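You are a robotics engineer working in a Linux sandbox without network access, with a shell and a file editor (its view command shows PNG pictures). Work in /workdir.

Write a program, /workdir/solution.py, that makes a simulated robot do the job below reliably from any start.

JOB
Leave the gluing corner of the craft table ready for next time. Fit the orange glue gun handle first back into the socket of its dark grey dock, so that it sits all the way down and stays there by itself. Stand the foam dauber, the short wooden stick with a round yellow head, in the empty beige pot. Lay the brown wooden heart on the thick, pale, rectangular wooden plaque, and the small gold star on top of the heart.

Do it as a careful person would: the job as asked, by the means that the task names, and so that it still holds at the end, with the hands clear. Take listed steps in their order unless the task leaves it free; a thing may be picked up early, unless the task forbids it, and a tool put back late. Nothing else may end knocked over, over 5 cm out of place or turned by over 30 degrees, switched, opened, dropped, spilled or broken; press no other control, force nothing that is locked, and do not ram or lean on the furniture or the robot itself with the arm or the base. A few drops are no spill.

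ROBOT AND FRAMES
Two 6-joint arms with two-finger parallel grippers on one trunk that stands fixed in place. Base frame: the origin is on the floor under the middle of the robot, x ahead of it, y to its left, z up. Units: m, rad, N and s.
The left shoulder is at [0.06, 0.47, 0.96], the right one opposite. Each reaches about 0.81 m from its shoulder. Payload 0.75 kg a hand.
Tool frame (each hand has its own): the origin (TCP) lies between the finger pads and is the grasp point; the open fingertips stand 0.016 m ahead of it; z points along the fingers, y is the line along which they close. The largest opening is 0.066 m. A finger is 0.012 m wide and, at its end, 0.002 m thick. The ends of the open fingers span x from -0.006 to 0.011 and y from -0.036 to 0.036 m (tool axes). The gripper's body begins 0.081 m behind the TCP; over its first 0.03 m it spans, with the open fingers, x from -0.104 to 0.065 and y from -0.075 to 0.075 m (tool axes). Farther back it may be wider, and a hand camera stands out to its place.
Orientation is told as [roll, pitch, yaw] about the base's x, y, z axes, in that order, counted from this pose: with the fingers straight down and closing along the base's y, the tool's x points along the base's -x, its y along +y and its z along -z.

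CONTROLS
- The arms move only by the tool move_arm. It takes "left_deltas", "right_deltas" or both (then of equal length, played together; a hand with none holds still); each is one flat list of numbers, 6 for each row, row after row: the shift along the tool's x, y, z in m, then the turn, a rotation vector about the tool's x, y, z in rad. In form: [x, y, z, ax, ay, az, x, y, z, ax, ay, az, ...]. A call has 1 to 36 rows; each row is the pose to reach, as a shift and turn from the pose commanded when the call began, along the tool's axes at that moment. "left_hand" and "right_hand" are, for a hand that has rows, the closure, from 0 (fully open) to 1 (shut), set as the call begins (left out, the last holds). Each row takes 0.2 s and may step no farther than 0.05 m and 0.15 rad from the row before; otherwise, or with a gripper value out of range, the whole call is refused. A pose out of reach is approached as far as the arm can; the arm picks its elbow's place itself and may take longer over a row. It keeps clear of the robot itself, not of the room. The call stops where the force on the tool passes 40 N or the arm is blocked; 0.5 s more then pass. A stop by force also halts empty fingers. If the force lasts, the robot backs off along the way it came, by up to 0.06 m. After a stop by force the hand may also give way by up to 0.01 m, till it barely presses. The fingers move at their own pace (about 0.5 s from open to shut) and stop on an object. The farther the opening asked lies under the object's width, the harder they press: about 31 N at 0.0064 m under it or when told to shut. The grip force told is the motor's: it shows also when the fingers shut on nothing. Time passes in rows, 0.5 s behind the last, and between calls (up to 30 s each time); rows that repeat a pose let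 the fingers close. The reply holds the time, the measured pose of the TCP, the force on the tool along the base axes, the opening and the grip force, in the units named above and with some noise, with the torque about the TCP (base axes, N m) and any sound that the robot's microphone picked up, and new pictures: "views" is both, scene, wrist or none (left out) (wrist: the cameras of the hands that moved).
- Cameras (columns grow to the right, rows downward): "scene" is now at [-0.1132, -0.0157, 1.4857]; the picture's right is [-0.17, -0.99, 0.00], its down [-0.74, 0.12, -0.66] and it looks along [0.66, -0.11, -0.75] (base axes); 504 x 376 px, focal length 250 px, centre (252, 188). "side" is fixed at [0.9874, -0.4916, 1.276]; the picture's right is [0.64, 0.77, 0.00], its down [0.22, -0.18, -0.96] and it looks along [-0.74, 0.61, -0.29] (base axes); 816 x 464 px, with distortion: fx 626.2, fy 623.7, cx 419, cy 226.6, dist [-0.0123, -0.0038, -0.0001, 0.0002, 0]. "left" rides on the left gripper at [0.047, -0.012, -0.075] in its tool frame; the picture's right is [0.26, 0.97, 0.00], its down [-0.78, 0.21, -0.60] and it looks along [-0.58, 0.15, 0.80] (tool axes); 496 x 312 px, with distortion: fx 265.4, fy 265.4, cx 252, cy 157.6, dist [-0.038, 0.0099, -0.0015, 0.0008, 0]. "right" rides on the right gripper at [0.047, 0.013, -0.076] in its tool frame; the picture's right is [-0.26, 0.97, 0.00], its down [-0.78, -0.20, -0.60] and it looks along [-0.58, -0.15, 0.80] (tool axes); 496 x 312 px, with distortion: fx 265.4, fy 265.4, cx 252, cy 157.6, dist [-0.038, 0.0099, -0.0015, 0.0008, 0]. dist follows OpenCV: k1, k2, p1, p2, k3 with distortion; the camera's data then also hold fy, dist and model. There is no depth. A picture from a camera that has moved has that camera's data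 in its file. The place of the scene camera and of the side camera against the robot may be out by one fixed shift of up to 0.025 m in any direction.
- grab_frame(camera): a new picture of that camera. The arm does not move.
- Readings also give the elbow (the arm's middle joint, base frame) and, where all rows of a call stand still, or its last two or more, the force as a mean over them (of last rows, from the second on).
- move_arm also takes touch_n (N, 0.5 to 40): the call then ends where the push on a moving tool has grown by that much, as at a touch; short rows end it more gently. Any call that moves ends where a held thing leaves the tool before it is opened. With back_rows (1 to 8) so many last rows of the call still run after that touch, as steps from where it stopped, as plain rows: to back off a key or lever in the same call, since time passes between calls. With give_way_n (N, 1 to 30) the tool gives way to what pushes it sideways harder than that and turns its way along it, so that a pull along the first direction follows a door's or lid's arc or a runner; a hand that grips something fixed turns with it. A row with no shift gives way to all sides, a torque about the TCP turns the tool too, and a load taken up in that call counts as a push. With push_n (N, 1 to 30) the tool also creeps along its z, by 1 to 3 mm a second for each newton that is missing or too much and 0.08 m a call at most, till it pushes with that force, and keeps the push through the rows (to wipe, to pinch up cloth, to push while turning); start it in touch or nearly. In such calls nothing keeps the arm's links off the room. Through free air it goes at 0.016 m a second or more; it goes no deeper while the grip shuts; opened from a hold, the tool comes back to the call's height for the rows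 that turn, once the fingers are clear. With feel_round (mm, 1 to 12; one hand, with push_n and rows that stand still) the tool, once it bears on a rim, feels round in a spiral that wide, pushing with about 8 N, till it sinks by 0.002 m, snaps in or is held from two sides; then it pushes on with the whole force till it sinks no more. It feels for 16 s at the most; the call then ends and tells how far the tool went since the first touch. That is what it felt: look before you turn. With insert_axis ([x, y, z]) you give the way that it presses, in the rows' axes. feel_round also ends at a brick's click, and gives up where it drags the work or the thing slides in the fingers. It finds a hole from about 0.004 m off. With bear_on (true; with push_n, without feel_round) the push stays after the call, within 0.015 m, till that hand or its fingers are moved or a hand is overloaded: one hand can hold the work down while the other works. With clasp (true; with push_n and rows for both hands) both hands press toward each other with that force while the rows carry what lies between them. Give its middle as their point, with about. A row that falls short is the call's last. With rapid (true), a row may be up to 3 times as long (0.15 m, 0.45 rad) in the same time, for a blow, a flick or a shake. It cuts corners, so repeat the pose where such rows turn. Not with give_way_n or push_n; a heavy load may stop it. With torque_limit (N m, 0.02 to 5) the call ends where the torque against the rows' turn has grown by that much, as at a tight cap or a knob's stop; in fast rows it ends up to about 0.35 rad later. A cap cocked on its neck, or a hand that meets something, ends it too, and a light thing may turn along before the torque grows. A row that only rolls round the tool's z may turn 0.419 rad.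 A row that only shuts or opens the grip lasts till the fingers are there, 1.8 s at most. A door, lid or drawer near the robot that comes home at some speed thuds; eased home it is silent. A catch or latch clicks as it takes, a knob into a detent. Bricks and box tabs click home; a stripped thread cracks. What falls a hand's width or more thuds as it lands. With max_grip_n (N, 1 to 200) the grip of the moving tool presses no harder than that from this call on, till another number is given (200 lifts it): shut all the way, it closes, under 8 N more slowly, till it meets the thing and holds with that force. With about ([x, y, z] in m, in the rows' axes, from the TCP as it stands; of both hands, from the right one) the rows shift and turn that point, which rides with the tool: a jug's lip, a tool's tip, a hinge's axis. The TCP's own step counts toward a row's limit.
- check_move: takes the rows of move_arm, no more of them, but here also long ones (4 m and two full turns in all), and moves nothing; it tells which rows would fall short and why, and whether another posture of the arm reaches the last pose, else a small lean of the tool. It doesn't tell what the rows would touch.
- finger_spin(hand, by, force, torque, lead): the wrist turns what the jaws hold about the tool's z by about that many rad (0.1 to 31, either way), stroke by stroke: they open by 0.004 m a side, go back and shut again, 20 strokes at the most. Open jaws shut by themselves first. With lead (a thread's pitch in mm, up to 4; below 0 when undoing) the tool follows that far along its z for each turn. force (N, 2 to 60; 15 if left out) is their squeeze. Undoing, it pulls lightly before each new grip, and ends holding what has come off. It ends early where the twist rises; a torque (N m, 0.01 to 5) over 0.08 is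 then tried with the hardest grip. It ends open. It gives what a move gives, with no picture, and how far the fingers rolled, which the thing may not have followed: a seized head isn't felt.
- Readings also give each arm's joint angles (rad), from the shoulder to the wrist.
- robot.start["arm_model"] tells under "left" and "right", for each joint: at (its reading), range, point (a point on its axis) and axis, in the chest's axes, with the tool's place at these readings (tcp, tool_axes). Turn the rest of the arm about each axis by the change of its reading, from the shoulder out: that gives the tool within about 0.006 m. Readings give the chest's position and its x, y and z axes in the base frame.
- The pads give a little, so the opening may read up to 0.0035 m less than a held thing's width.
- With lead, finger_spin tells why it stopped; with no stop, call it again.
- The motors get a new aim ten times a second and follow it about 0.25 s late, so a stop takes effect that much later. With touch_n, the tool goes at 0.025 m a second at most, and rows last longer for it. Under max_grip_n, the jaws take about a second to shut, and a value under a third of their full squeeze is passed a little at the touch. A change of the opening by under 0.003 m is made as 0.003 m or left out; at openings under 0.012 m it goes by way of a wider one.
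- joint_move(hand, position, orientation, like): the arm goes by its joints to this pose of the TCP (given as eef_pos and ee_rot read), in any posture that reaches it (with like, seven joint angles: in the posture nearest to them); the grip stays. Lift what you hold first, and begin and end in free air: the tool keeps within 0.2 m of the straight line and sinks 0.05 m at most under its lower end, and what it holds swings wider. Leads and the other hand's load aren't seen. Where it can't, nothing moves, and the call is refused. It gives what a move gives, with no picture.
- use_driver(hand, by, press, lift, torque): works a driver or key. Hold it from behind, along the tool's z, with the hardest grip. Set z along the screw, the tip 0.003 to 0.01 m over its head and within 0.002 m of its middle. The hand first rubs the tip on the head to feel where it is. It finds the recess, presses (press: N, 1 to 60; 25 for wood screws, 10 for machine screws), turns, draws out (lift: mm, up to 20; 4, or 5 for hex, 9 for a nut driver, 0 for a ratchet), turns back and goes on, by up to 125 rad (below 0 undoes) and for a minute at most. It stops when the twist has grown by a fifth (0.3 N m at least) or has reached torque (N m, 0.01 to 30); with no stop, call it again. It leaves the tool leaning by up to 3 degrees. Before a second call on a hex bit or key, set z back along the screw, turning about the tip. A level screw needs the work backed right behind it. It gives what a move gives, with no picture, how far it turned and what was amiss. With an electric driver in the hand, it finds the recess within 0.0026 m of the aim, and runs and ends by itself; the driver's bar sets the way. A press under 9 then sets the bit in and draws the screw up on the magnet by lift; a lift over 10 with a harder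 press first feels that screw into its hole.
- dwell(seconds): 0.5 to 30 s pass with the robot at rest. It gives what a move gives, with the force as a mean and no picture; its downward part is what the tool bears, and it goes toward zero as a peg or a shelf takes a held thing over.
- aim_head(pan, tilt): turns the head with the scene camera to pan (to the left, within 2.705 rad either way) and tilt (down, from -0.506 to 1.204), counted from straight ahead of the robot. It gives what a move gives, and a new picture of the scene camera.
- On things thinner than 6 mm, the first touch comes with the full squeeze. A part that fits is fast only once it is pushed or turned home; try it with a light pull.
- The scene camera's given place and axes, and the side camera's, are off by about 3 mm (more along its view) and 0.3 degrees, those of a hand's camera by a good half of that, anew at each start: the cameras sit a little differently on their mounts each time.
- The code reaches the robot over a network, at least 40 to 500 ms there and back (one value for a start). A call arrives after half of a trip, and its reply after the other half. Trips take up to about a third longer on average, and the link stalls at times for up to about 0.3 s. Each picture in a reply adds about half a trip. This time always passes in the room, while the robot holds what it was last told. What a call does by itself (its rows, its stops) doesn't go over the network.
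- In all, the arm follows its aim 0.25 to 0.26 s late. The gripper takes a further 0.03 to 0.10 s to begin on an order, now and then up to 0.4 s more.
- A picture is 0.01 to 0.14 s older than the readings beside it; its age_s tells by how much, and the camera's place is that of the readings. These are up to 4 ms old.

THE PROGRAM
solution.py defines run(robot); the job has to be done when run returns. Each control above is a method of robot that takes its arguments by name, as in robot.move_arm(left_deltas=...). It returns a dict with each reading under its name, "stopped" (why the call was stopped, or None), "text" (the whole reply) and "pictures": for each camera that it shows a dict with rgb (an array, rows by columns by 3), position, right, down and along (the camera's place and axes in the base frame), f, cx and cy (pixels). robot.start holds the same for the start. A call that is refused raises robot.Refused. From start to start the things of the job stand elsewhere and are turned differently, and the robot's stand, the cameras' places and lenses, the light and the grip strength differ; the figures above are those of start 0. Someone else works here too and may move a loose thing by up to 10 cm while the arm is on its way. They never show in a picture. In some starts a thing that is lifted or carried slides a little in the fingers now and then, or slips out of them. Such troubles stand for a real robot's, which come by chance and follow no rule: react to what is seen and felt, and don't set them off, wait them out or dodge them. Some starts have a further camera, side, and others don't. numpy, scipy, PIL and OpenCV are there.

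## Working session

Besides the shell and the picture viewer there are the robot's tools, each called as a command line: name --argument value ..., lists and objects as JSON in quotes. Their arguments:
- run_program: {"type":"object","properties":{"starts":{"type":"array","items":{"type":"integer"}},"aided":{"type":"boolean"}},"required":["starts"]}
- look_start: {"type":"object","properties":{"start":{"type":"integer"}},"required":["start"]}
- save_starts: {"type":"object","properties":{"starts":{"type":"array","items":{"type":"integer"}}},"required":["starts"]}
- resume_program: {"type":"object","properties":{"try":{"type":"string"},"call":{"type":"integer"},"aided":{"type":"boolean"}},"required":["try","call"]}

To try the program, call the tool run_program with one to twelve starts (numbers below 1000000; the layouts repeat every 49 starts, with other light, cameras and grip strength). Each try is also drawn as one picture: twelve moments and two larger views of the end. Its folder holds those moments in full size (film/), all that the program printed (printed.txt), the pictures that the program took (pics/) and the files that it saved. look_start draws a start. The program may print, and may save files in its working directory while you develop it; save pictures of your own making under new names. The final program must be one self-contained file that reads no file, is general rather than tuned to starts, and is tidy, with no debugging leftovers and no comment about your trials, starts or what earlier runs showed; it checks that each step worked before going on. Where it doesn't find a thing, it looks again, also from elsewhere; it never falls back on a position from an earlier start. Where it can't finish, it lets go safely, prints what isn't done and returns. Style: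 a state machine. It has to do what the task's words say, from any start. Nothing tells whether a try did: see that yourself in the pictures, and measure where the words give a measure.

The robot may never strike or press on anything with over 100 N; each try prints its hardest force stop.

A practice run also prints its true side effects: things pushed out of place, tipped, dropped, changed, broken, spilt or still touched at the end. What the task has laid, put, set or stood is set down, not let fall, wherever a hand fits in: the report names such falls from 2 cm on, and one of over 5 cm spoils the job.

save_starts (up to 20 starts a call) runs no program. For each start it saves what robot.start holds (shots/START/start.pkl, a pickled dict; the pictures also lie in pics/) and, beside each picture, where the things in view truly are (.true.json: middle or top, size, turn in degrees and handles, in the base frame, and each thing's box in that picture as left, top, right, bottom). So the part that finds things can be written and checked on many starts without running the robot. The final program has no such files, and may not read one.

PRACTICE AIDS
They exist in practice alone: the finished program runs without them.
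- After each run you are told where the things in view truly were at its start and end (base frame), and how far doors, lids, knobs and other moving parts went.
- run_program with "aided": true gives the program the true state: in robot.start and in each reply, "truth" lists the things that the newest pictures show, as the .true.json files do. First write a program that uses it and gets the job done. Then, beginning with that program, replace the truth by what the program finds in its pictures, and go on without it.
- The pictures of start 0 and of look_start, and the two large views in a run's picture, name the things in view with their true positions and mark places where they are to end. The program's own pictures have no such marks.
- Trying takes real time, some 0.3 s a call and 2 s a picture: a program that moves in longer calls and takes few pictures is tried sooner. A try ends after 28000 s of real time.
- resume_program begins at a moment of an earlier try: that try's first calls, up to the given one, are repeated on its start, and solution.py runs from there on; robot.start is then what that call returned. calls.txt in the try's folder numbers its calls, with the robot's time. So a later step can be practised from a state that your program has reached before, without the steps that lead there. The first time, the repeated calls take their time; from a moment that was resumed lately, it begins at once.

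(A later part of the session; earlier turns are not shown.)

```bash
cd /workdir; cat src/p5_planning.py
```

```text
# ---------------------------------------------------------------------------------- planning

STAND_OFF = 0.07
SAFE_HEIGHT = 0.11   # at which an empty hand passes over things that may have been moved unseen
RELAY_COST = 2.0     # of setting a thing down on the way, to take it anew
HANDOVER_COST = 4.0  # of passing it from hand to hand
HANDOVER_PLACES = list(itertools.product((0.42, 0.50), (-0.1, 0, 0.1), TABLE + np.array([0.14, 0.21])))
RUN_UP, PUSH = 0.02, 0.035

# A push: a hand, its tool's pose against the thing at the start, and its stroke.
Push = namedtuple('Push', 'side start stroke')


class Leg(namedtuple('Leg', 'side grasp stop dragged', defaults=[False])):
    """One move of a thing: a hand, its grasp, and the thing's pose at a stop on the table, if it is to make one."""

    @property
    def relay(self):
        return self.stop is not None


class Clutter:
    """What one arm, and the thing that it holds, must keep clear of."""

    def __init__(self, world, side, without=(), other_at=None, loaded=True):
        self.side = side
        self.held = [(SHAPES[name].solids, world.in_hand(name)) for name in world.holder
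                     if loaded and world.holder[name] == side]
        self.things = [(SHAPES[name].solids, T) for name, T in world.things(without).items()]
        self.points = np.vstack([apply(T, body.points) for body, T in self.things] + [-Z])
        other = world.arm(OTHER[side], with_load=True) if other_at is None else arm_parts(OTHER[side], other_at, OPEN)
        self.other_arm = cKDTree(np.vstack([apply(T, body.points) for body, T in other]))
        self.into_dock = inv(world.thing('dock')) if 'dock' in world.known else None

    def parts(self, q, opening):
        parts = arm_parts(self.side, q, opening)
        return parts + [(body, parts[2][1] @ in_hand) for body, in_hand in self.held]

    def height(self, q, opening):
        """How high the hand and its load are above the table."""
        return min(apply(T, body.corners)[:, 2].min() for body, T in self.parts(q, opening)[2:]) - TABLE

    def gap(self, q, opening, floor):
        """The least clearance at joint angles q; floor is the height from which it counts for fingers and load."""
        parts = self.parts(q, opening)
        tips = np.vstack([apply(T, FINGER_TIP) for _, T in parts[3:5]])
        gaps = [body.gap((tips - T[:3, 3]) @ T[:3, :3]) for body, T in self.things]
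        for (body, T), height in zip(parts, (0.03, 0.08, max(floor, 0.015), floor, floor, floor)):
            points = apply(T, body.points[::3])
            near = self.points[norm(self.points - points.mean(0), axis=1) < 0.22]
            gaps += [body.gap((near - T[:3, 3]) @ T[:3, :3]), apply(T, body.corners)[:, 2].min() - TABLE - height,
                     self.other_arm.query(points[::2], distance_upper_bound=0.1)[0].min() - 0.035]
            if self.into_dock is not None:
                gaps.append(FITTINGS.gap(apply(self.into_dock, points)))
        return min(gaps)

    def gap_at(self, tool, opening, floor=-1.0):
        return self.gap(joint_angles(self.side, tool), opening, floor)


def backed_off(tool, distance):
    """Tool poses moved back and up, in the plane between the fingers."""
    up = Z - tool[..., :3, 1] * tool[..., 2:3, 1]
    out = tool.copy()
    out[..., :3, 3] += distance * unit(up - tool[..., :3, 2])
    return out


def clears_table(tools, opening, slack=0.0):
    """Whether the open hand is above the table at tool poses; the fingertips may brush it."""
    fingers = [apply(T, FINGER_BODY.corners[:8]) for T in finger_poses(IDENTITY, opening)]
    points = np.vstack([*fingers, HAND_BODY.corners[:24]])
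    return (tools[..., 2, :3] @ points.T).min(-1) + tools[..., 2, 3] > TABLE - 0.002 - slack


def reach_cost(side, tool, rise, slack=0.0):
    """The strain of working at tool poses: there, lifted, and backed off."""
    return (strain(side, tool, slack) + 0.5 * strain(side, shift(rise * Z) @ tool, slack)
            + 0.15 * strain(side, backed_off(tool, STAND_OFF), slack + 0.05))


def swing_cost(side, start, end):
    """The cost of how far the wrist rolls, and the load tips, on the way between two tool poses."""
    a, b = joint_angles(side, start), joint_angles(side, end)
    tip = norm(upward((a + b) / 2) - unit(upward(a) + upward(b)), axis=-1)
    return np.where(tip < 0.8, (tip / 0.35) ** 2 + 0.1 * (a - b)[..., 5] ** 2, np.inf)


def goal_poses(step, support):
    """The poses in which the step's thing may end; the gun's nozzle belongs over the drip pad."""
    yaws = [0] if step.thing == 'gun' else range(0, 360, 10)
    return np.array([support @ shift(step.seat) @ turn(yaw * DEG * Z) for yaw in yaws])


def lowest_first(costs, count):
    """The indices of the lowest finite costs."""
    order = np.argsort(costs, axis=None)[:count]
    return [np.unravel_index(k, costs.shape) for k in order if np.isfinite(costs.flat[k])]


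class Ends:
    """Poses in which a leg may end, and the least that it costs to go on from each.

    The full cost of going on takes long to work out; that is done by check, when it is first asked for.
    """

    def __init__(self, poses, onward=0.0, check=None):
        self.poses, self.onward, self.check = poses, onward + np.zeros(len(poses)), check
        self.unchecked = np.full(len(poses), check is not None)

    def cost(self, k):
        if self.unchecked[k]:
            self.onward[k], self.unchecked[k] = self.check(k), False
        return self.onward[k]


class CarryPlanner:
    """Chooses hand and grasp for a step, with stops on the table for a new grasp where one carry can't do it."""

    def __init__(self, world, step, shunned=()):
        """Shunned lists hands and grasps that have failed."""
        self.world, self.step, self.name = world, step, step.thing
        self.shape, self.grasps, self.now = SHAPES[step.thing], GRASPS[step.thing], world.thing(step.thing)
        self.support, self.rise = world.thing(step.support), step.rim + HOVER
        self.others = {name: (SHAPES[name].solids, T) for name, T in world.things({self.name}).items()}
        ground = {name for name, (body, T) in self.others.items()
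                  if name == step.support or body.gap(apply(inv(T) @ self.now, self.shape.solids.points)) < 0.003}
        self.ground_points = np.vstack([apply(T, body.points) for body, T in map(self.others.get, ground)])
        self.clutter = {side: Clutter(world, side, ground | {self.name}, PARKED, loaded=False) for side in SIDES}
        self.goals = Ends(goal_poses(step, self.support))
        self.costs = {side: np.where(self.grasps.costs < LOOSE, self.grasps.costs, np.inf) for side in SIDES}
        for side, grasp in shunned:
            self.costs[side] += 2.0 * (norm(self.grasps.poses[:, :3, :3] - grasp[:3, :3], axis=(1, 2)) < 0.5)

    def crowding(self, clutter, thing, tool, opening, least=0.005):
        """The cost of having little room round the hand at a thing's place; infinite if it would touch."""
        gap, own = 1.0, apply(thing, self.shape.solids.points)
        rests_on = self.ground_points[self.ground_points[:, 2] > own[:, 2].min() + 0.004]
        entry = entry_pose(self.name, thing, tool)
        for pose in (tool, *(backed_off(entry, distance) for distance in (0.004, 0.015, 0.035, STAND_OFF))):
            parts = [(FINGER_BODY, T) for T in finger_poses(pose, opening)] + [(HAND_BODY, pose)]
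            gap = min(gap, clutter.gap_at(pose, opening),
                      *(body.gap(apply(inv(T), rests_on)) + 0.003 for body, T in parts))
            if gap < least or pose is not tool and min(body.gap(apply(inv(T), own)) for body, T in parts) < 0.001:
                return np.inf
        return (max(0.025 - gap, 0) / 0.011) ** 2

    def effort(self, side, tools, start=None, slack=0.0):
        """The cost of working at tool poses, coming from the start; infinite where the hand would be in the table."""
        costs = np.full(tools.shape[:-2], np.inf)
        clear = clears_table(tools, self.grasps.opening, slack / 20)
        costs[clear] = reach_cost(side, tools[clear], self.rise, slack)
        return costs if start is None else costs + swing_cost(side, start, tools)

    def best_end(self, side, grasp, ends, opening, start=None, least=0.005, slack=0.0):
        """The cost and the pose of the easiest of the ends for a thing that is held in this grasp."""
        costs, best = self.effort(side, ends.poses @ grasp, start, slack), (np.inf, None)
        for k, in lowest_first(costs + ends.onward, 20):
            if costs[k] + ends.onward[k] < best[0] and costs[k] + ends.cost(k) < best[0]:
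                room = self.crowding(self.clutter[side], ends.poses[k], ends.poses[k] @ grasp, opening, least)
                best = cheaper(best, (costs[k] + ends.cost(k) + room, ends.poses[k]))
        return best

    def estimates(self, side, costs, ends, start=None):
        """The costs of the grasps, each with that of the easiest among a sample of the ends."""
        usable, sample = np.isfinite(costs), np.flatnonzero(np.isfinite(ends.onward))
        sample, grasps = sample[::len(sample) // 400 + 1], self.grasps.poses[usable]
        efforts = self.effort(side, ends.poses[sample, None] @ grasps, None if start is None else start @ grasps)
        totals = costs.copy()
        totals[usable] += (efforts + ends.onward[sample, None]).min(0, initial=np.inf)
        return totals

    def leg_to(self, ends, end, side, grasp):
        return Leg(side, grasp, None if ends is self.goals else end)

    def first_leg(self, costs, ends):
        """The cost and the leg of the easiest carry from where the thing is to one of the ends."""
        picks, best = self.now @ self.grasps.poses, (np.inf, None)
        for side in SIDES:
            pick, tried = costs[side] + self.effort(side, picks), 0
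            estimates = self.estimates(side, pick, ends, self.now)
            for k, in lowest_first(estimates, 400):
                if estimates[k] >= best[0] or tried == 30:
                    break
                cost = pick[k] + self.crowding(self.clutter[side], self.now, picks[k], self.grasps.opening)
                if cost < best[0]:
                    onward, end = self.best_end(side, self.grasps.poses[k], ends, self.grasps.release, picks[k])
                    best = cheaper(best, (cost + onward, self.leg_to(ends, end, side, self.grasps.poses[k])))
                    tried += 1
        return best

    def room_at(self, stop):
        """The room that the thing has all round in this pose on the table."""
        points = apply(stop, self.shape.solids.points[::2])
        local = apply(inv(self.world.thing('dock')), points)
        room = min(0.008 - CORNER.gaps(local).max(), FITTINGS.gap(local))
        for body, T in self.others.values():
            if room > 0 and norm(T[:3, 3] - stop[:3, 3]) < 0.3:
                own = self.shape.solids.gap(apply(inv(stop) @ T, body.points))
                room = min(room, own, body.gap(apply(inv(T), points)))
        return room

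    def free_stops(self, rest):
        """Poses on the bare table in which the thing rests this way.

        One from which it could fall off costs more, and so does a cramped one for a thing that is laid on its side.
        """
        lies = rest[2, 2] < 0.9
        centred = shift(-apply(rest, self.shape.middle) * lies * (1, 1, 0)) @ rest
        poses = np.array([shift(spot) @ turn(yaw * DEG * Z) @ centred
                          for spot in self.world.bare_spots(self.name) for yaw in range(0, 360, 15)])
        rooms = np.array([self.room_at(pose) for pose in poses])
        to_edge = (TABLE_EDGES - apply(inv(self.world.thing('dock')), poses[:, :3, 3])[:, :2]).min(1)
        costs = ((np.maximum(self.shape.height + 0.015 - to_edge, 0) / 0.035) ** 2
                 + lies * (np.maximum(0.025 - rooms, 0) / 0.012) ** 2)
        return Ends(poses[rooms > 0.008], costs[rooms > 0.008])

    def later_legs(self, side, costs, ends, poses):
        """A hand's easiest legs to one of the ends, and a table of their costs for a thing taken at these poses."""
        tried = ((k, *self.best_end(side, self.grasps.poses[k], ends, self.grasps.release))
                 for k, in lowest_first(self.estimates(side, costs, ends), 150))
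        legs, rows = [], []
        for k, cost, end in itertools.islice((option for option in tried if option[1] < np.inf), 40):
            grasp = self.grasps.poses[k]
            legs.append(self.leg_to(ends, end, side, grasp))
            rows.append(costs[k] + cost + self.effort(side, poses @ grasp, end @ grasp))
        return legs, np.reshape(rows, (len(legs), len(poses)))

    def checked_stops(self, poses, legs, table):
        """Stops as ends, given a table of what each of the legs costs from each of them."""
        def check(s):
            stop, opening = poses[s], self.grasps.opening
            return min(table[k, s] + self.crowding(self.clutter[legs[k].side], stop, stop @ legs[k].grasp, opening)
                       for k, in lowest_first(table[:, s], 4))

        return Ends(poses, table.min(0, initial=np.inf), check)

    def stops_before(self, ends, rest):
        """The stops in which the thing rests this way, with the costs of a leg from each to one of the ends."""
        stops = self.free_stops(rest)
        usable = clears_table(shift(TABLE * Z) @ rest @ self.grasps.poses, self.grasps.opening)
        legs, tables = zip(*(self.later_legs(side, np.where(usable, self.costs[side], np.inf), ends, stops.poses)
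                             for side in SIDES))
        return self.checked_stops(stops.poses, sum(legs, []), np.vstack(tables) + stops.onward + RELAY_COST)

    def mid_air(self):
        """Poses clear above the things in which the thing can change hands; low and upright ones cost least."""
        turns = np.array([turn(yaw * DEG * Z) @ turn(tilt * DEG * Y) @ turn(spin * DEG * Z)
                          for yaw in range(0, 360, 30) for tilt in (25, 55, 85) for spin in range(0, 360, 30)])
        poses = np.concatenate([shift(place) @ turns @ shift(-self.shape.middle) for place in HANDOVER_PLACES])
        points = self.shape.solids.points[::8] @ poses[:, :3, :3].transpose(0, 2, 1) + poses[:, None, :3, 3]
        others = cKDTree(np.vstack([apply(T, body.points) for body, T in self.others.values()]))
        heights = points[..., 2].min(1) - TABLE
        free = (others.query(points, distance_upper_bound=0.05)[0].min(1) > 0.035) & (heights > 0.05)
        return Ends(poses[free], (HANDOVER_COST + 10 * heights + 1 - poses[:, 2, 2])[free])

    def takers(self, side, stops):
        """The mid-air poses, the legs with which this hand can take over, and a table of their costs from each."""
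        air = self.mid_air()
        legs, table = self.later_legs(side, self.costs[side], self.goals, air.poses)
        if not legs:
            legs, table = self.later_legs(side, self.costs[side], stops, air.poses)
        return air.poses, legs, table + air.onward

    def best_handover(self, side, grasp, start, takers):
        """The cost of passing on a thing held in this grasp, its pose for that, and the other hand's leg."""
        poses, legs, table = takers
        totals, best = table + self.effort(side, poses @ grasp, start), (np.inf, None, None)
        for k, in lowest_first(totals.min(1, initial=np.inf), 20):
            for s, in lowest_first(totals[k], 3):
                cost, tools = totals[k, s], {side: poses[s] @ grasp, legs[k].side: poses[s] @ legs[k].grasp}
                for hand in SIDES:
                    if cost < best[0]:
                        other_at = joint_angles(OTHER[hand], tools[OTHER[hand]])
                        clutter = Clutter(self.world, hand, {self.name}, other_at, loaded=False)
                        cost += self.crowding(clutter, poses[s], tools[hand], OPEN)
                best = cheaper(best, (cost, poses[s], legs[k]))
        return best

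    def leg_to_hand(self, stops):
        """The cost and the leg of the easiest pick after which the other hand can take over."""
        picks, best = self.now @ self.grasps.poses, (np.inf, None)
        for side in SIDES:
            pick, takers = self.costs[side] + self.effort(side, picks), self.takers(OTHER[side], stops)
            tried = ((k, pick[k] + self.crowding(self.clutter[side], self.now, picks[k], self.grasps.opening))
                     for k, in lowest_first(pick, 200))
            for k, cost in itertools.islice((option for option in tried if option[1] < best[0] - HANDOVER_COST), 30):
                cost += self.best_handover(side, self.grasps.poses[k], picks[k], takers)[0]
                best = cheaper(best, (cost, Leg(side, self.grasps.poses[k], None)))
        return best

    def drag(self):
        """A leg that draws the thing over the table to where it can be picked up firmly, or None."""
        least = min(self.room_at(self.now) - 0.002, 0.004)
        steps = [np.r_[way[:2], 0, 0, 0, yaw * DEG] for way in grid((-0.06, -0.06), (0.02, 0.06), 0.02)
                 for yaw in range(-45, 46, 15) if norm(way) > 0.01 or yaw]
        steps = [step for step in steps if all(self.room_at(nudge(self.now, step * k / 4)) > least for k in (4, 2, 3, 1))]
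        poses = np.reshape([nudge(self.now, step) for step in steps], (-1, 4, 4))
        legs = [Leg(side, grasp, None) for side in SIDES for grasp in self.grasps.poses]
        table = np.hstack([self.costs[side] + self.effort(side, poses[:, None] @ self.grasps.poses) for side in SIDES])
        ends = self.checked_stops(poses, legs, table.T + [norm(step * (30, 30, 0, 0, 0, 2)) for step in steps])
        leg = self.first_leg(dict.fromkeys(SIDES, self.grasps.costs % LOOSE), ends)[1]
        return leg and leg._replace(dragged=True)

    def plan(self):
        """The next leg, or None.

        The last stop is an upright one. Before that, a thing that lies may be laid down anew on the same side,
        and the gun may change hands or be dragged.
        """
        best = self.first_leg(self.costs, self.goals)
        if best[0] > 6:
            stops = self.stops_before(self.goals, IDENTITY)
            best = cheaper(best, self.first_leg(self.costs, stops))
            if best[0] > 20 and self.name == 'gun':
                best = cheaper(best, self.leg_to_hand(stops))
            if best[0] > 25:
                rest = max(self.shape.rests, key=lambda pose: pose[2, :3] @ self.now[2, :3])
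                best = cheaper(best, self.first_leg(self.costs, self.stops_before(stops, rest)))
        return best[1] or (self.drag() if self.name == 'gun' else None)

    def handover(self, side, grasp):
        """The pose in which the held thing can change hands, and the other hand's leg; or two Nones."""
        takers = self.takers(OTHER[side], self.stops_before(self.goals, IDENTITY))
        return self.best_handover(side, grasp, self.world.tool(side), takers)[1:]

    def end_of(self, leg, grasp):
        """The pose in which the held thing can end its leg, given the grasp that it now has; or None."""
        poses = self.goals.poses
        if leg.relay:
            poses = [nudge(leg.stop, np.r_[0, 0, 0, 0, 0, yaw * DEG]) for yaw in (0, -5, 5)]
            poses = np.array([pose for pose in poses if self.room_at(pose) > 0.004]).reshape(-1, 4, 4)
        start = self.world.tool(leg.side)
        return self.best_end(leg.side, grasp, Ends(poses), self.grasps.release, start, least=0.002, slack=0.08)[1]

    def best_stop(self, side, grasp, origin):
        """A place on the table for a held thing that can't go on in this grasp; failing that, where it came from."""
        start = self.world.tool(side)
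        for rest in self.shape.rests:
            stop = self.best_end(side, grasp, self.free_stops(rest), self.grasps.release, start, slack=0.04)[1]
            if stop is not None:
                return stop
        return origin

    def push_cost(self, way):
        """The cost of where a push this way leaves the thing: crowded, near the table's edge, or far from both arms."""
        others = cKDTree(np.vstack([apply(T, body.points)[:, :2] for body, T in self.others.values()]))
        rooms = []
        for distance in (0, PUSH / 2, PUSH):
            points = apply(self.now, self.shape.solids.points) + distance * way
            local = apply(inv(self.world.thing('dock')), points * (1, 1, 0) + TABLE * Z)
            to_edge = 0.01 - CORNER.gaps(local).max()
            rooms.append(min(others.query(points[:, :2])[0].min(), FITTINGS.gap(local), to_edge))
        if min(rooms[1:]) < min(rooms[0], 0.004) - 0.002:
            return np.inf
        before, after = (min(norm(points.mean(0) - back - shoulder) for shoulder in SHOULDER.values())
                         for back in (PUSH * way, 0))
        return 200 * (max(0.03 - rooms[2], 0) + max(after - 0.58, 0)) if after < max(before, 0.64) else np.inf

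    def push_start(self, tool, way):
        """The pose from which the shut fingers, coming this way toward the tool pose, are about to meet the thing."""
        for distance in np.arange(self.shape.height + self.shape.extent + 0.03, 0, -0.005):
            fingers = finger_poses(inv(self.now) @ shift(-distance * way) @ tool, 0.0)
            if min(FINGER_BODY.gap(apply(inv(T), self.shape.solids.points)) for T in fingers) < 0:
                to_trigger = min(FINGER_BODY.gap(apply(inv(T), TRIGGER)) for T in fingers)
                return None if self.name == 'gun' and to_trigger < 0.012 else shift(-(distance + RUN_UP) * way) @ tool
        return None

    def plan_push(self):
        """A push with the shut fingers that takes the thing off what it leans on, or into the open, or None."""
        points, best = apply(self.now, self.shape.solids.points), (np.inf, None)
        middle = np.r_[points[:, :2].mean(0), points[:, 2].min() + (0.001 if self.shape.is_flat else 0.008)]
        tools = np.array([flat_pinch(middle, heading * DEG, tilt * DEG, 0, 0.003)[0]
                          for heading in range(0, 360, 15) for tilt in range(0, 61, 12)])
        clutter = {side: Clutter(self.world, side, {self.name}, PARKED) for side in SIDES}
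        for way in circle(Z, 24):
            stroke, result = (RUN_UP + PUSH) * way, self.push_cost(way)
            for side in SIDES:
                costs = (result + reach_cost(side, shift(-0.04 * way) @ tools, HOVER) + strain(side, tools)
                         + 2 * (1 + tools[:, 2, 2]))
                for k, in lowest_first(costs, 6):
                    start = self.push_start(tools[k], way) if costs[k] < best[0] else None
                    if start is not None and np.isfinite(reach_cost(side, start, HOVER)):
                        cost = costs[k] + self.push_crowding(clutter[side], start, stroke)
                        best = cheaper(best, (cost, Push(side, inv(self.now) @ start, stroke)))
        return best[1]

    def push_crowding(self, clutter, start, stroke):
        """The cost of having little room round the shut fingers on their way down and along; infinite if they touch."""
        points = apply(self.now, self.shape.solids.points)
        way_down = [backed_off(start, distance) for distance in (STAND_OFF, 0.04, 0.02, 0)]
        gaps = [clutter.gap_at(pose, 0.0) for pose in (*way_down, shift(stroke) @ start)]
        own = min(FINGER_BODY.gap(apply(inv(T), points)) for pose in way_down for T in finger_poses(pose, 0.0))
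        return 100 * max(0.012 - min(gaps), 0) if min(gaps) > 0 and gaps[0] > 0.015 and own > 0.004 else np.inf


def joint_path(vias, step):
    """Joint angles along straight pieces between the vias, no more than step apart."""
    pieces = [np.linspace(a, b, int(norm((b - a) * [1, 1, 0.7, 0.4, 0.4, 0.3]) / step) + 2)[1:]
              for a, b in zip(vias, vias[1:])]
    return np.vstack(pieces)


def find_route(clutter, start, goal, opening):
    """A free way between two postures, as a list of vias: level, straight, over the top, or round about."""
    side, heights = clutter.side, np.array([clutter.height(q, opening) for q in (start, goal)])
    floor = min(0.03 if clutter.held else 0.16, *heights) - 0.025
    ends = [tool_pose(side, q) for q in (start, goal)]
    end_gaps = [clutter.gap(q, opening, floor) for q in (start, goal)]
    if end_gaps[1] < 0:
        return None

    def is_free(q):
        tip = tool_pose(side, q)[:3, 3]
        close = [gap - 0.003 for gap, T in zip(end_gaps, ends) if norm(T[:3, 3] - tip) < 0.04]
        return clutter.gap(q, opening, floor) >= min([np.clip(min(end_gaps) - 0.003, 0.012, 0.022), *close])

    rises = (heights.max() if clutter.held else SAFE_HEIGHT) - heights
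    level = [joint_angles(side, shift(rise * Z) @ T) for rise, T in zip(rises, ends) if rise > 0.01]
    ways = [level, []] if norm(ends[0][:2, 3] - ends[1][:2, 3]) > 0.05 else [[]]
    lift, draw = np.array([0, -1, 0, 0, 0.5, 0]), np.array([0, -1, 1, 0, 0, 0])
    for a, up in itertools.product((0.06, 0.12, 0.2, 0.3, 0.45, 0.6), (lift, (lift + draw) / 2, draw)):
        ways += [[(start + goal) / 2 + a * up], [start + a * up, goal + a * up]]
    chance = np.random.default_rng(0)
    for _ in range(40):
        ways.append([q + chance.uniform(0, 0.5) * lift + chance.normal(0, 0.15, 6) for q in (start, goal)])
    for way in ways:
        path = joint_path([start, *way, goal], 0.035)
        easy = all(np.isfinite(strain(side, tool_pose(side, q), 0.1)) for q in way)
        if easy and all(map(is_free, np.vstack([path[2::5], path]))):
            return [start, *way, goal]
    return None


def viewpoints(world, side, target, distance, elevation, avoid=()):
    """Tool poses that give this hand's camera a free view of the target, the best first.

    Views along the directions in avoid come late.
    """
    rolls = np.array([turn(roll * DEG * Z) @ turn(-5 * DEG * X) for roll in range(0, 360, 20)])
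    cameras, costs = [], []
    for scale, rise, heading in itertools.product((0.85, 1, 1.2, 1.45), range(20, 90, 10), range(0, 360, 15)):
        outward = turn(heading * DEG * Z) @ turn((90 + rise) * DEG * Y)
        cameras.append(shift(target) @ outward @ shift(-scale * distance * Z) @ rolls)
        again = sum(10 * max(outward[:3, 2] @ direction - 0.7, 0) for direction in avoid)
        costs.append((math.log(scale) / 0.25) ** 2 + ((rise - elevation) / 20) ** 2 + again)
    cameras = np.concatenate(cameras)
    tools = cameras @ inv(world.mount[side])
    travel = norm(joint_angles(side, tools) - world.joints(side), axis=1)
    costs = np.repeat(costs, len(rolls)) + strain(side, tools) + 0.4 * travel
    clutter = Clutter(world, side)
    screens = [(SHAPES[name].solids, T) for name, T in world.things().items()] + world.arm(OTHER[side])
    screens = [(body, inv(T)) for body, T in screens if body.gap(apply(inv(T), target[None])) > 0.02]
    aims = target + np.vstack([0.02 * circle(Z, 4), 0 * Z])
    floor = 0.06 if world.is_mapped() else 0.14
    for k, in lowest_first(costs, 3000):
        eye = cameras[k][:3, 3]
        hidden = np.any([body.hides(apply(T, eye), apply(T, aims)) for body, T in screens], axis=0)
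        if hidden.sum() <= 1 and clutter.gap_at(tools[k], OPEN, floor) > 0.035:
            yield tools[k]
```

```bash
cd /workdir; cat dev/x_drop2.py; for s in 81 86; do echo "=== $s"; grep -n "DROP" runs/028_start$s/log.txt | head; awk '/DROP/{f=1} f{print}' runs/028_start$s/log.txt | cut -c1-150 | head -24; done; grep -B14 DROP runs/028_start81/log.txt | cut -c1-150
```

```text
# drops the thing once: DROPS[start key] = (thing, nth grip, rows sent after that grip)
def _key(job): return int(abs(job._start['left_eef_pos'][0]) * 1e4)
_send0 = Driver.send; _D = {'grips': 0, 'rows': 0, 'done': False, 'was': False}
def _send(self, side, aims, **o):
    name, nth, rows = DROP[0]
    held = self.world.holder.get(name) == side
    if held and not _D['was']: _D['grips'] += 1; _D['rows'] = 0
    _D['was'] = name in self.world.holder
    if held and not _D['done'] and (_D['grips'] == nth or not _JOB[0].leg.relay):
        if _D['rows'] + len(aims) > rows and len(aims) > 1:
            k = max(rows - _D['rows'], 1); _D['done'] = True; _log('  DROP')
            _send0(self, side, aims[:k])
            try: _send0(self, side, list(aims[k:k + 3]) or [aims[-1]], **{side + '_hand': 0.0})
            finally: _send0(self, side, [self.aim[side]] * 3, **{side + '_hand': 1.0})
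            _log('  truth', *truth({'gun': 'glue gun', 'dauber': 'foam', 'heart': 'heart', 'star': 'star'}[name]))
            return _send0(self, side, [self.aim[side]])
        _D['rows'] += len(aims)
    return _send0(self, side, aims, **o)
Driver.send = _send; DROP = []
def ONLY(job):
    rng = np.random.default_rng(int(abs(_EV[0][2]['left_eef_pos'][0] + 3 * _EV[0][2]['right_eef_pos'][1]) * 1e5))
    DROP.append(('gun', int(rng.integers(1, 3)), int(rng.integers(7, 18)))); _log('drop plan', DROP[0])
    job.given_up |= {s.thing for s in STEPS} - {'gun'}
    job.run()
=== 81
74:  DROP
  DROP
  truth ([0.253, -0.215, 0.018], 75.0, 89)
   58 t144 l to [ 436.3   65.4 1032.4] err [-0.9  0.4 10. ] 0.7deg F [ 2 -1 -6] w 0.0
PRINT CARRY: the gun has slipped out
RECOVER (228s) gun
   59 fingers left -> 65.9 force 0.1 ([0.253, -0.215, 0.018], 75.0, 89)
   60 t150 l to [ 462.6  110.6 1122. ] err [0.2 1.5 3.4] 0.4deg F [-20   8 -10] w 65.9
PLAN (234s) gun
SEARCH (234s) gun
   61 t154 l to [ 300.8  473.1 1196.2] err [-3.8  3.1  0.5] 0.8deg F [12 -1 11] w 65.9
   62 t158 r to [ 297.7 -467.1 1205.8] err [-6.9  3.  10. ] 2.4deg F [11  2 12] w 65.9
   63 SEE scene 35.6s |DOC 73 90 99 d0.1,0.0 |GUN 85 66 24 new [618.3 101.1 886.7] |HEA 99 95 99 d0.2,0.0 |POT 99 79 99 d0.0,0.0 |DAU 99 92 93 d0.1,0.
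   64 t179 l to [ 407.   205.6 1087.8] err [ 0.3 -1.3  1.7] 0.7deg F [-14   9  -8] w 65.9
   65 SEE left 26.1s |doc 99 88 92 d0.2,0.1 |GUN 99 50 41 d287.2,165.3 |hea 63 84 99 d0.5,0.0 |pot 99 75 99 d0.2,0.3 |pla 47 62 99 d0.4,0.1 |sta 83 77
   66 t198 l to [ 299.3  474.5 1193. ] err [-5.3  4.4 -2.8] 0.9deg F [11  0  6] w 65.9
   67 t202 r to [ 542.2 -256.  1112.5] err [ 0.1 -0.2  4.4] 0.7deg F [-10  -2  -1] w 65.9
   68 SEE right 7.4s |GUN? 99 25 18 d0.0,0.0
   69 t213 r to [ 649.5 -318.6 1107.9] err [ 0.3 -0.9 -0.1] 0.2deg F [-22   0  -6] w 65.9
   70 SEE right 12.7s |doc 42 80 99 d0.6,0.0 |GUN? 99 12 0 d0.5,0.0 |hea 99 79 99 d0.5,0.0 |pla 49 51 99 d0.3,0.0 |sta 99 80 79 d0.4,0.1
   72 t230 r to [ 298.9 -467.3 1201.5] err [-5.7  2.8  5.7] 1.7deg F [13  0 10] w 65.9
   73 t234 l to [ 359.5  127.6 1063.4] err [ 1.3 -0.3 -0.1] 0.6deg F [-12  13  -6] w 65.9
   74 SEE left 18.9s |doc 79 78 91 d0.3,0.1 |hea 90 93 99 d0.2,0.1 |pot 71 79 99 d0.1,0.6 |dau 40 64 99 d0.5,1.0 |sta 99 79 99 d0.0,0.0
   75 t255 l to [ 416.2   89.1 1064. ] err [-0.  -2.2  1.2] 0.7deg F [-1  3  2] w 65.9
   76 SEE left 22.9s |doc 69 74 79 d0.2,0.0 |hea 99 94 99 d0.1,0.1 |pot 49 68 99 d0.2,0.0 |pla 77 71 99 d0.2,0.0 |sta 99 81 99 d0.2,0.0
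=== 86
91:  DROP
  DROP
  truth ([0.211, 0.088, 0.824], -48.0, 151)
   76 t182 l to [ 504.1   31.1 1041.3] err [-101.2  -68.7   -5.9] 37.4deg F [-10   8  -7] w 0.0
PRINT CARRY: the gun has slipped out
RECOVER (288s) gun
   77 fingers left -> 65.9 force 0.2 ([0.211, 0.088, 0.824], -48.0, 151)
   78 t187 l to [ 501.5   80.  1131.1] err [2.3 2.4 1.4] 0.6deg F [-1 -1 -8] w 65.9
PLAN (295s) gun
SEARCH (295s) gun
   79 t191 l to [ 301.8  472.3 1198.8] err [-2.8  2.4  3.2] 1.5deg F [13 -1 10] w 65.9
   80 SEE scene 20.0s |DOC 95 83 98 d0.3,0.0 |GUN 99 59 52 new [ 709.8 -192.9  870.1] |HEA 99 93 97 d0.1,0.0 |POT 99 72 99 d0.1,0.0 |DAU 99 53 90 d15.
   81 t212 r to [ 606.9 -246.9 1114.3] err [ 1.6  0.9 -4.1] 1.0deg F [-24  -5  -7] w 65.7
   82 SEE right 9.3s |GUN? 99 20 1 d0.6,0.1 |hea 22 82 99 d0.7,0.1
   83 t221 r to [ 581.2 -104.6 1093.1] err [-2.2  3.4 -1.4] 0.6deg F [-2 -1  4] w 65.7
   84 SEE right 9.4s |GUN 93 47 61 d13.6,2.7
PLAN (379s) gun
  leg gun right  relay to [440. -30. 860.] z-axis [0. 0. 1.] tilt 56 at [-19.6  -1.5 121.9] roll 20 q [0.47, 0.7, 1.05, -0.38, 0.45, 0.88]
REACH (383s) gun
   85 t232 r to [ 626.  -232.9 1114.4] err [-0.1 -3.9  5.5] 0.4deg F [23 11  6] w 65.7
   86 SEE right 0.1s |GUN? 11 13 59 d0.0,0.0
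   87 t236 r to [ 663.9 -198.  1035.2] err [-1.   3.9 -3.1] 0.4deg F [-19 -12  -2] w 65.7
   88 SEE right 3.1s |GUN? 50 25 0 d0.0,0.0
   89 t241 r to [ 626.7 -231.8 1109.9] err [ 0.6 -2.7  0.9] 0.3deg F [22 11  4] w 65.7
PLAN (411s) gun
   44 t119 l to [ 454.6   92.  1037.5] err [-0.1 -1.2 -0.3] 0.2deg F [17 -8  4] w 65.9
   45 SEE left 0.3s |doc 15 85 70 d0.1,0.0 |GUN 35 92 95 d0.0,0.1 |pla 34 80 99 d0.1,0.0 |sta 99 71 99 d0.0,0.1
   46 t122 l to [ 444.1   76.2 1006.2] err [-0.3 -0.8  0.1] 0.2deg F [3 1 5] w 65.9
   47 SEE left 0.3s |doc 15 91 99 d0.1,0.0 |GUN 52 68 98 d0.1,0.1 |pla 45 66 99 d0.1,0.1 |sta 40 73 99 d0.0,0.0
   48 t126 l to [438.2  67.8 988.9] err [-1.1 -1.  -1. ] 0.1deg F [-1  3  5] w 65.9
   49 t128 l to [437.2  65.4 982. ] err [ 0.4  0.6 -0.2] 0.2deg F [1 1 6] w 65.9
GRIP (201s) gun
   50 fingers left -> 37.6 force 32.5 ([0.438, 0.052, 0.928], -166.0, 1)
   51 t132 l to [ 437.2   65.2 1013.4] err [-0.6  0.7 -3.2] 0.2deg F [  2  -2 -11] w 37.2
CARRY (207s) gun
   52 t136 r to [ 370.6  -63.  1100.5] err [-0.4  1.3 -4.5] 0.9deg F [-15 -13  -8] w 65.9
   53 SEE right 0.4s |doc 59 73 87 d0.2,0.1 |GUN 66 75 99 d3.3,2.0 |hea 99 73 99 d0.3,0.1 |pot 80 65 99 d0.2,0.0 |dau 91 74 94 d0.1,0.1 |pla 20 82 59 
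   54 SEE left 0.2s |GUN 41 70 93 d0.4,0.1 |pla? 11 90 99 d0.0,0.0
   54 HOLD 0.73 -> 0.73 d0.0,0.0 0.0s ERR [ 1.  -0.6 -0.5] yaw 1 tilt [ 1.1 -0.5] 1
  DROP
```

```bash
cd /workdir; cat src/p6_motion.py; cat dev/wrap.py
```

```text
# ---------------------------------------------------------------------------------- moving

FAST, GENTLE, SLOW = 0.036, 0.016, 0.006                  # metres a row
GUN_SAG = np.array([0, 0.011, 0.0015, 0, 0.001, 0])       # of the joints under the gun's weight


class Setback(Exception):
    """A step didn't go as planned."""


class Lag:
    """How far each joint's reading trails its command: by a sag, and by friction against the way it last turned."""

    def __init__(self):
        friction = np.array([0.003, 0.019, 0.007, 0.003, 0.005, 0.004])
        self.mean = np.c_[[0, 0.008, 0, 0, 0.002, 0], friction]
        self.P = np.array([np.diag([0.006, 0.3 * play]) ** 2 for play in friction])
        self.heading = np.zeros(6)

    def at(self, heading):
        return self.mean[:, 0] - heading * self.mean[:, 1]

    def learn(self, lag, wanted, moved):
        """Takes in the lag after a move; a joint that has stuck has more friction than its lag shows."""
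        stuck = (abs(wanted) > 0.002) & (moved / np.where(wanted, wanted, 1) < 0.3)
        self.P[:, 0, 0] += 0.0015 ** 2 + (0.02 * norm(wanted)) ** 2
        H = np.c_[np.ones(6), -self.heading]
        PH = np.einsum('jab,jb->ja', self.P, H)
        gain = PH / ((H * PH).sum(1) + np.where(abs(wanted) > 0.002, 0.002, 0.01) ** 2)[:, None]
        self.mean += gain * (lag - 0.003 * stuck * self.heading - self.at(self.heading))[:, None]
        self.mean[:, 1] = np.clip(self.mean[:, 1], 0, 0.03)
        self.P -= gain[:, :, None] * PH[:, None, :]


def by_turns(start, path):
    """Shoulder and elbow of a stretched arm take turns in a short move in which they would work against each other."""
    shoulder, elbow = (path[-1] - start)[1:3]
    if path[-1][2] > STRETCHED or shoulder * elbow >= 0 or abs(elbow) > 0.12 or norm(path[-1] - start) > 0.25:
        return path
    raised = start + min(shoulder, 0) * np.array([0, 1, 0, 0, -1, 0]) + min(elbow, 0) * np.array([0, 0, 1, 0, -1, 0])
    slack = 0.004 * np.array([0, -1, -1, 0, 2, 0])
    return joint_path([start, start + slack, raised + slack, raised, path[-1]], 0.004)


class Driver:
    """Moves the arms to true poses, making up for the sag and the friction of their joints."""

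    def __init__(self, robot, world):
        self.robot, self.world = robot, world
        self.aim = {side: world.q[side].copy() for side in SIDES}
        self.lag = {side: Lag() for side in SIDES}

    def call(self, control, **arguments):
        try:
            reply = getattr(self.robot, control)(**arguments)
        except self.robot.Refused as refusal:
            raise Setback(f'{control} was refused: {refusal}') from refusal
        if 'left_eef_pos' in reply:
            self.world.read(reply)
        return reply

    def picture(self, camera):
        """A picture together with fresh readings."""
        side = camera if camera in SIDES else next(iter(self.world.holder.values()), 'left')
        reply = self.send(side, [self.aim[side]], views='wrist' if camera in SIDES else 'scene')
        return View(camera, reply['pictures'][camera])

    def send(self, side, aims, **options):
        """One call that commands these joint angles, a row for each."""
        origin = inv(tool_pose(side, self.aim[side]))
        rows = [difference(origin @ tool_pose(side, q), IDENTITY) for q in aims]
        reply = self.call('move_arm', **{f'{side}_deltas': np.ravel(rows).tolist()}, **options)
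        self.aim[side] = aims[-1]
        trouble = reply['stopped'] or ('out of reach' in reply['text'] and 'out of reach')
        if trouble:
            self.aim[side], self.lag[side] = self.world.q[side].copy(), Lag()
            raise Setback(f'the {side} arm was stopped: {trouble}')
        for name, holder in self.world.holder.items():
            if f'{holder}_hand' not in options and self.world.opening[holder] < GRASPS[name].widths[0]:
                raise Setback(f'the {name} has slipped out')
        return reply

    def follow(self, side, path, pace, learn=True, **options):
        """Moves the joint readings along a finely spaced path, easing in and out."""
        lag, start, sag = self.lag[side], self.world.q[side], GUN_SAG * (self.world.holder.get('gun') == side)
        path, aims = by_turns(start, path), [self.aim[side]]
        for before, q in zip([start, *path], path):
            lag.heading = np.clip(lag.heading + (q - before) / 0.002, -1, 1)
            aims.append(q - sag - lag.at(lag.heading))
        poses = [tool_pose(side, q) for q in aims]
        steps = np.array([difference(a, b) for a, b in zip(poses[1:], poses)])
        effort = np.maximum(norm(steps[:, :3], axis=1) / pace, norm(steps[:, 3:], axis=1) / min(4 * pace, 0.115))
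        marks = np.r_[0, np.cumsum(effort + 1e-9)]
        paces = np.minimum(np.convolve(np.ones(math.ceil(marks[-1])), [0.3, 0.4, 0.3]), 1)
        times = np.cumsum(paces) / paces.sum() * marks[-1]
        rows = np.array([np.interp(times, marks, column) for column in np.transpose(aims)]).T
        rows = np.vstack([rows, rows[-1], rows[-1]])
        for chunk in np.array_split(rows, math.ceil(len(rows) / 24)):
            self.send(side, chunk, **options)
        if learn:
            lag.learn(self.world.q[side] - self.aim[side] - sag, path[-1] - start, self.world.q[side] - start)

    def travel(self, side, goal, **options):
        """Goes by a free route to true joint angles."""
        world = self.world
        clutter = Clutter(world, side)
        vias = find_route(clutter, world.joints(side), goal, world.opening[side] if clutter.held else OPEN)
        if vias is None:
            raise Setback(f'there is no free way for the {side} arm')
        path = joint_path(vias, 0.02) + world.q[side] - world.joints(side)
        play = 0.5 * self.lag[side].mean[:, 1]
        for k in reversed(range(len(path) - 1)):   # a joint can't follow reversals that are small against its friction
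            path[k] = np.clip(path[k + 1], path[k] - play, path[k] + play)
        self.follow(side, path, 0.7 * FAST if clutter.held else FAST, **options)

    def slide(self, side, target, pace, **options):
        """Goes in a straight line to a true tool pose, as far as the joints allow."""
        start = self.world.tool(side)
        step = difference(target, start)
        count = int(max(norm(step[:3]) / 0.005, norm(step[3:]) / 0.03)) + 1
        poses = np.array([nudge(start, step * (k + 1) / count) for k in range(count)])
        limits = JOINT_LIMITS + [[-0.14], [0.14]]
        self.follow(side, np.clip(self.world.readings_for(side, poses), *limits), pace, **options)

    def arrive(self, side, target, pace, sideways, upright, point=PAD, **options):
        """Slides to a pose and corrects until a point of the tool is within both tolerances; returns what it is off."""
        if not np.isfinite(strain(side, target, 0.11)):
            raise Setback(f'the {side} arm would be overstretched')
        heights = []
        for _ in range(4):
            self.slide(side, target, pace, **options)
            error = apply(self.world.tool(side), point) - apply(target, point)
            heights.append(error[2])
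            if norm(error[:2]) < sideways and abs(error[2]) < upright:
                break
            if min(heights) > 0.005 and sum(heights[1:]) > 0.013:
                self.lag[side] = Lag()
                raise Setback(f'the {side} hand is held up by something under it')
            pace, options = SLOW, {}
        return error

    def set_fingers(self, side, opening, force=200):
        self.send(side, [self.aim[side]] * 5, **{f'{side}_hand': float(1 - opening / OPEN)}, max_grip_n=force)

    def park(self, side):
        if norm(self.world.q[side] - PARKED) > 0.2:
            self.travel(side, PARKED, learn=False, **{f'{side}_hand': 0.0})



# ======================= development wrapper (not part of the final program) =======================
import faulthandler, pickle, time, sys, builtins, traceback
faulthandler.dump_traceback_later(3400, exit=True)
np.set_printoptions(precision=1, suppress=True, linewidth=220)
_LOG = open('log.txt', 'w', buffering=1); _EV = []; _N = [0]; _T0 = time.time(); _JOB = []
def _log(*a): builtins.print(*a, file=_LOG)
def print(*a): _log('PRINT', *a); builtins.print(*a)
_call = Driver.call
def _c(self, control, **k):
    _N[0] += 1
    if _N[0] > 1500 or time.time() - _T0 > 3000: raise SystemExit('too many calls')
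    r = _call(self, control, **k); _EV.append(('call', _N[0], control, k, {a: b for a, b in r.items() if a != 'pictures'}))
    if r.get('pictures'): _EV.append(('pic', _N[0], r['pictures']))
    if r.get('stopped'): _log('  STOPPED', r['stopped'])
    return r
Driver.call = _c
_follow = Driver.follow
def _f(self, side, path, pace, **o):
    q0 = self.world.q[side].copy()
    try: _follow(self, side, path, pace, **o)
    finally:
        r = [e for e in _EV if e[0] == 'call'][-1][4]; q = self.world.q[side]; d = difference(tool_pose(side, q), tool_pose(side, path[-1]))
        _EV.append(('follow', _N[0], side, q0, np.array(path), q.copy(), self.aim[side].copy(), self.lag[side].heading.copy()))
        _log('  %3d t%.0f %s to' % (_N[0], r['time'], side[0]), self.world.tool(side)[:3, 3] * 1000, 'err', d[:3] * 1000, '%.1fdeg' % (norm(d[3:]) / DEG), 'F', np.round(r[side + '_contact_force']).astype(int), 'w %.1f' % (r[side + '_grip_width'] * 1000))
Driver.follow = _f
_sf = Driver.set_fingers
def _s(self, side, opening, force=200):
    try: _sf(self, side, opening, force)
    finally:
        r = [e for e in _EV if e[0] == 'call'][-1][4]; _log('  %3d fingers %s -> %.1f force %s' % (_N[0], side, r[side + '_grip_width'] * 1000, r[side + '_finger_force']), *(truth({'gun': 'glue gun', 'dauber': 'foam', 'heart': 'heart', 'star': 'star'}[_JOB[0].step.thing]) if _JOB[0].step else []))
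Driver.set_fingers = _s
_see = World.see
def _w(self, view, wanted, fallen=()):
    def snap(): return {a: copy.deepcopy(b) for a, b in vars(self).items() if a != 'overview'}
    before = snap(); old = {n: self.thing(n) for n in self.known}; t = time.time(); seen = _see(self, view, wanted, fallen)
    _EV.append(('see', _N[0], view.camera, set(wanted), set(fallen), before, snap(), set(seen))); o = ''
    for n in SHAPES:
        if n not in self.known: continue
        e = self.evidence(view, n)
        if e.share > .1 or n in wanted:
            d = difference(self.thing(n), old[n]) if n in old else None
            o += ' |%s%s %d %d %d%s' % (n[:3].upper() if n in wanted else n[:3], '' if n in seen else '?', *(np.array(e) * 99), ' new %s' % (self.thing(n)[:3, 3] * 1000) if d is None else ' d%.1f,%.1f' % (norm(d[:3]) * 1000, norm(d[3:]) / DEG))
    _log('  %3d SEE %s %.1fs%s' % (_N[0], view.camera, time.time() - t, o))
    return seen
World.see = _w
def _rel(w, name):
    T = {t['name']: t for e in [e for e in _EV if e[0] == 'call'][-40:] for t in e[4].get('truth', [])}
    now = {t['name']: t for t in [e for e in _EV if e[0] == 'call'][-1][4].get('truth', [])}
    if name != 'gun' or 'glue gun' not in now or 'glue dock' not in T: return []
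    g, E = now['glue gun'], w.thing('gun'); true = np.array(g['centre']) - np.r_[T['glue dock']['top'][:2], .86]
    return ['ERR', (apply(E, (.0065, 0, .0685)) - w.thing('dock')[:3, 3] - true) * 1000, 'yaw %.0f' % ((math.atan2(E[1, 0], E[0, 0]) / DEG + 270 - g['yaw']) % 360 - 180), 'tilt', E[:2, 2] / DEG, g.get('tilt')]
_ch = World.check_hold
def _h(self, views, name):
    t = time.time(); a, T = self.borne_out(views, name), self.thing(name); r = _ch(self, views, name); d = difference(self.thing(name), T)
    _log('  %3d HOLD %.2f -> %.2f d%.1f,%.1f %.1fs' % (_N[0], a, self.borne_out(views, name), norm(d[:3]) * 1000, norm(d[3:]) / DEG, time.time() - t), *_rel(self, name))
    _EV.append(('hold', _N[0], {a: copy.deepcopy(b) for a, b in vars(self).items() if a != 'overview'})); return r
World.check_hold = _h
def _snap(job):
    return pickle.dumps(({a: b for a, b in vars(job.world).items() if a != 'overview'}, (job.driver.aim, {s: vars(l) for s, l in job.driver.lag.items()}),
            {a: (tuple(b) if a in ('leg', 'next_leg', 'shove') and b else STEPS.index(b) if a == 'step' and b else b) for a, b in vars(job).items() if a not in ('world', 'driver', 'views')}))
def _events(name):
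    import glob
    return pickle.load(open(glob.glob('/workdir/runs/%s*/ev.pkl' % name)[0], 'rb'))
def _restore(robot, name, n):
    ev = _events(name); job = Job(type('R', (), {'start': ev[0][2]})); job.driver.robot = robot; state = None
    st = [e for e in ev if e[0] == 'state' and e[1] == n]
    if st:
        w, d, j = pickle.loads(st[0][3]); state = State[st[0][2]]; vars(job.world).update(w); job.driver.aim = d[0]; [vars(job.driver.lag[s]).update(d[1][s]) for s in SIDES]; vars(job).update(j)
        job.leg = job.leg and Leg(*job.leg); job.next_leg = job.next_leg and Leg(*job.next_leg); job.shove = job.shove and Push(*job.shove); job.step = None if job.step is None else STEPS[job.step]
    else:
        vars(job.world).update([e for e in ev if e[0] == 'see' and e[1] <= n][-1][6]); job.world.read(robot.start)
        for e in ev:
            if e[0] == 'follow' and e[1] <= n: job.driver.aim[e[2]], job.driver.lag[e[2]].heading = e[6], e[7]; job.driver.lag[e[2]].learn(e[5] - e[6], e[4][-1] - e[3], e[5] - e[3])
    v = [View('scene', e[2]['scene']) for e in ev if e[0] == 'pic' and 'scene' in e[2] and e[1] <= n]
    if v: job.world.overview = v[0]; job.world.prepare(v[0])
    _EV.append(ev[0]); _EV.extend(e for e in ev if e[0] == 'pic' and 'scene' in e[2] and e[1] <= n); _N[0] = n
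    return job, state
def truth(word):
    r = [e for e in _EV if e[0] == 'call'][-1][4]
    return [(t['centre'], t['yaw'], t.get('tilt')) for t in r.get('truth', []) if word in t['name'] and 'centre' in t and 'yaw' in t and 'dock' not in t['name']][:1]
for _st in State:
    def _mk(fn, nm):
        def g(self):
            _log('%s (%.0fs) %s' % (nm, time.time() - _T0, self.step.thing if self.step else ''))
            _EV.append(('state', _N[0], nm, _snap(self)))
            try: r = fn(self)
            except (LookupError, ValueError): _log(traceback.format_exc()); builtins.print('BUG', traceback.format_exc()[-300:]); raise
            if nm == 'PLAN' and r is State.REACH:
                T = self.world.thing(self.step.thing) @ self.leg.grasp
                _log('  leg', self.step.thing, self.leg.side, 'DRAG' * self.leg.dragged, 'relay to %s z-axis %s' % (self.leg.stop[:3, 3] * 1000, self.leg.stop[:3, 2]) if self.leg.relay else '', 'tilt %.0f' % (math.acos(-T[2, 2]) / DEG), 'at', self.leg.grasp[:3, 3] * 1000, 'roll %.0f' % (math.asin(T[2, 1]) / DEG), 'q', joint_angles(self.leg.side, T).round(2).tolist())
            if r is State.HAND_OVER: _log('  hand over at', self.world.thing('gun')[:3, 2:].T * 1000, 'grasp', self.next_leg.grasp[:3, 1:].T * 1000, 'relay', self.next_leg.relay)
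            if nm == 'PLAN' and r is State.PUSH: _log('  push', self.shove.side, (self.world.thing(self.step.thing) @ self.shove.start)[:3, 2:].T * 1000, self.shove.stroke * 1000)
            return r
        g.__name__ = nm
        return g
    setattr(Job, _st.name.lower(), _mk(getattr(Job, _st.name.lower()), _st.name))
def run(robot):
    state = None
    if RESUME: job, state = _restore(robot, *RESUME)
    else: job = Job(robot); _EV.append(('start', 0, robot.start))
    _JOB.append(job)
    try:
        if ONLY: ONLY(job)
        else: job.run(*[state] * bool(state))
    except BaseException:
        _log(traceback.format_exc()); raise
    finally:
        for n in job.world.base:
            T = job.world.thing(n); _log('END', n, T[:3, 3] * 1000, 'yaw %.0f tilt %.1f' % (math.atan2(T[1, 0], T[0, 0]) / DEG, math.acos(min(T[2, 2], 1)) / DEG))
        pickle.dump(_EV, open('ev.pkl', 'wb')); builtins.print('calls', _N[0], 'real %.0fs' % (time.time() - _T0))
ONLY = RESUME = None
```

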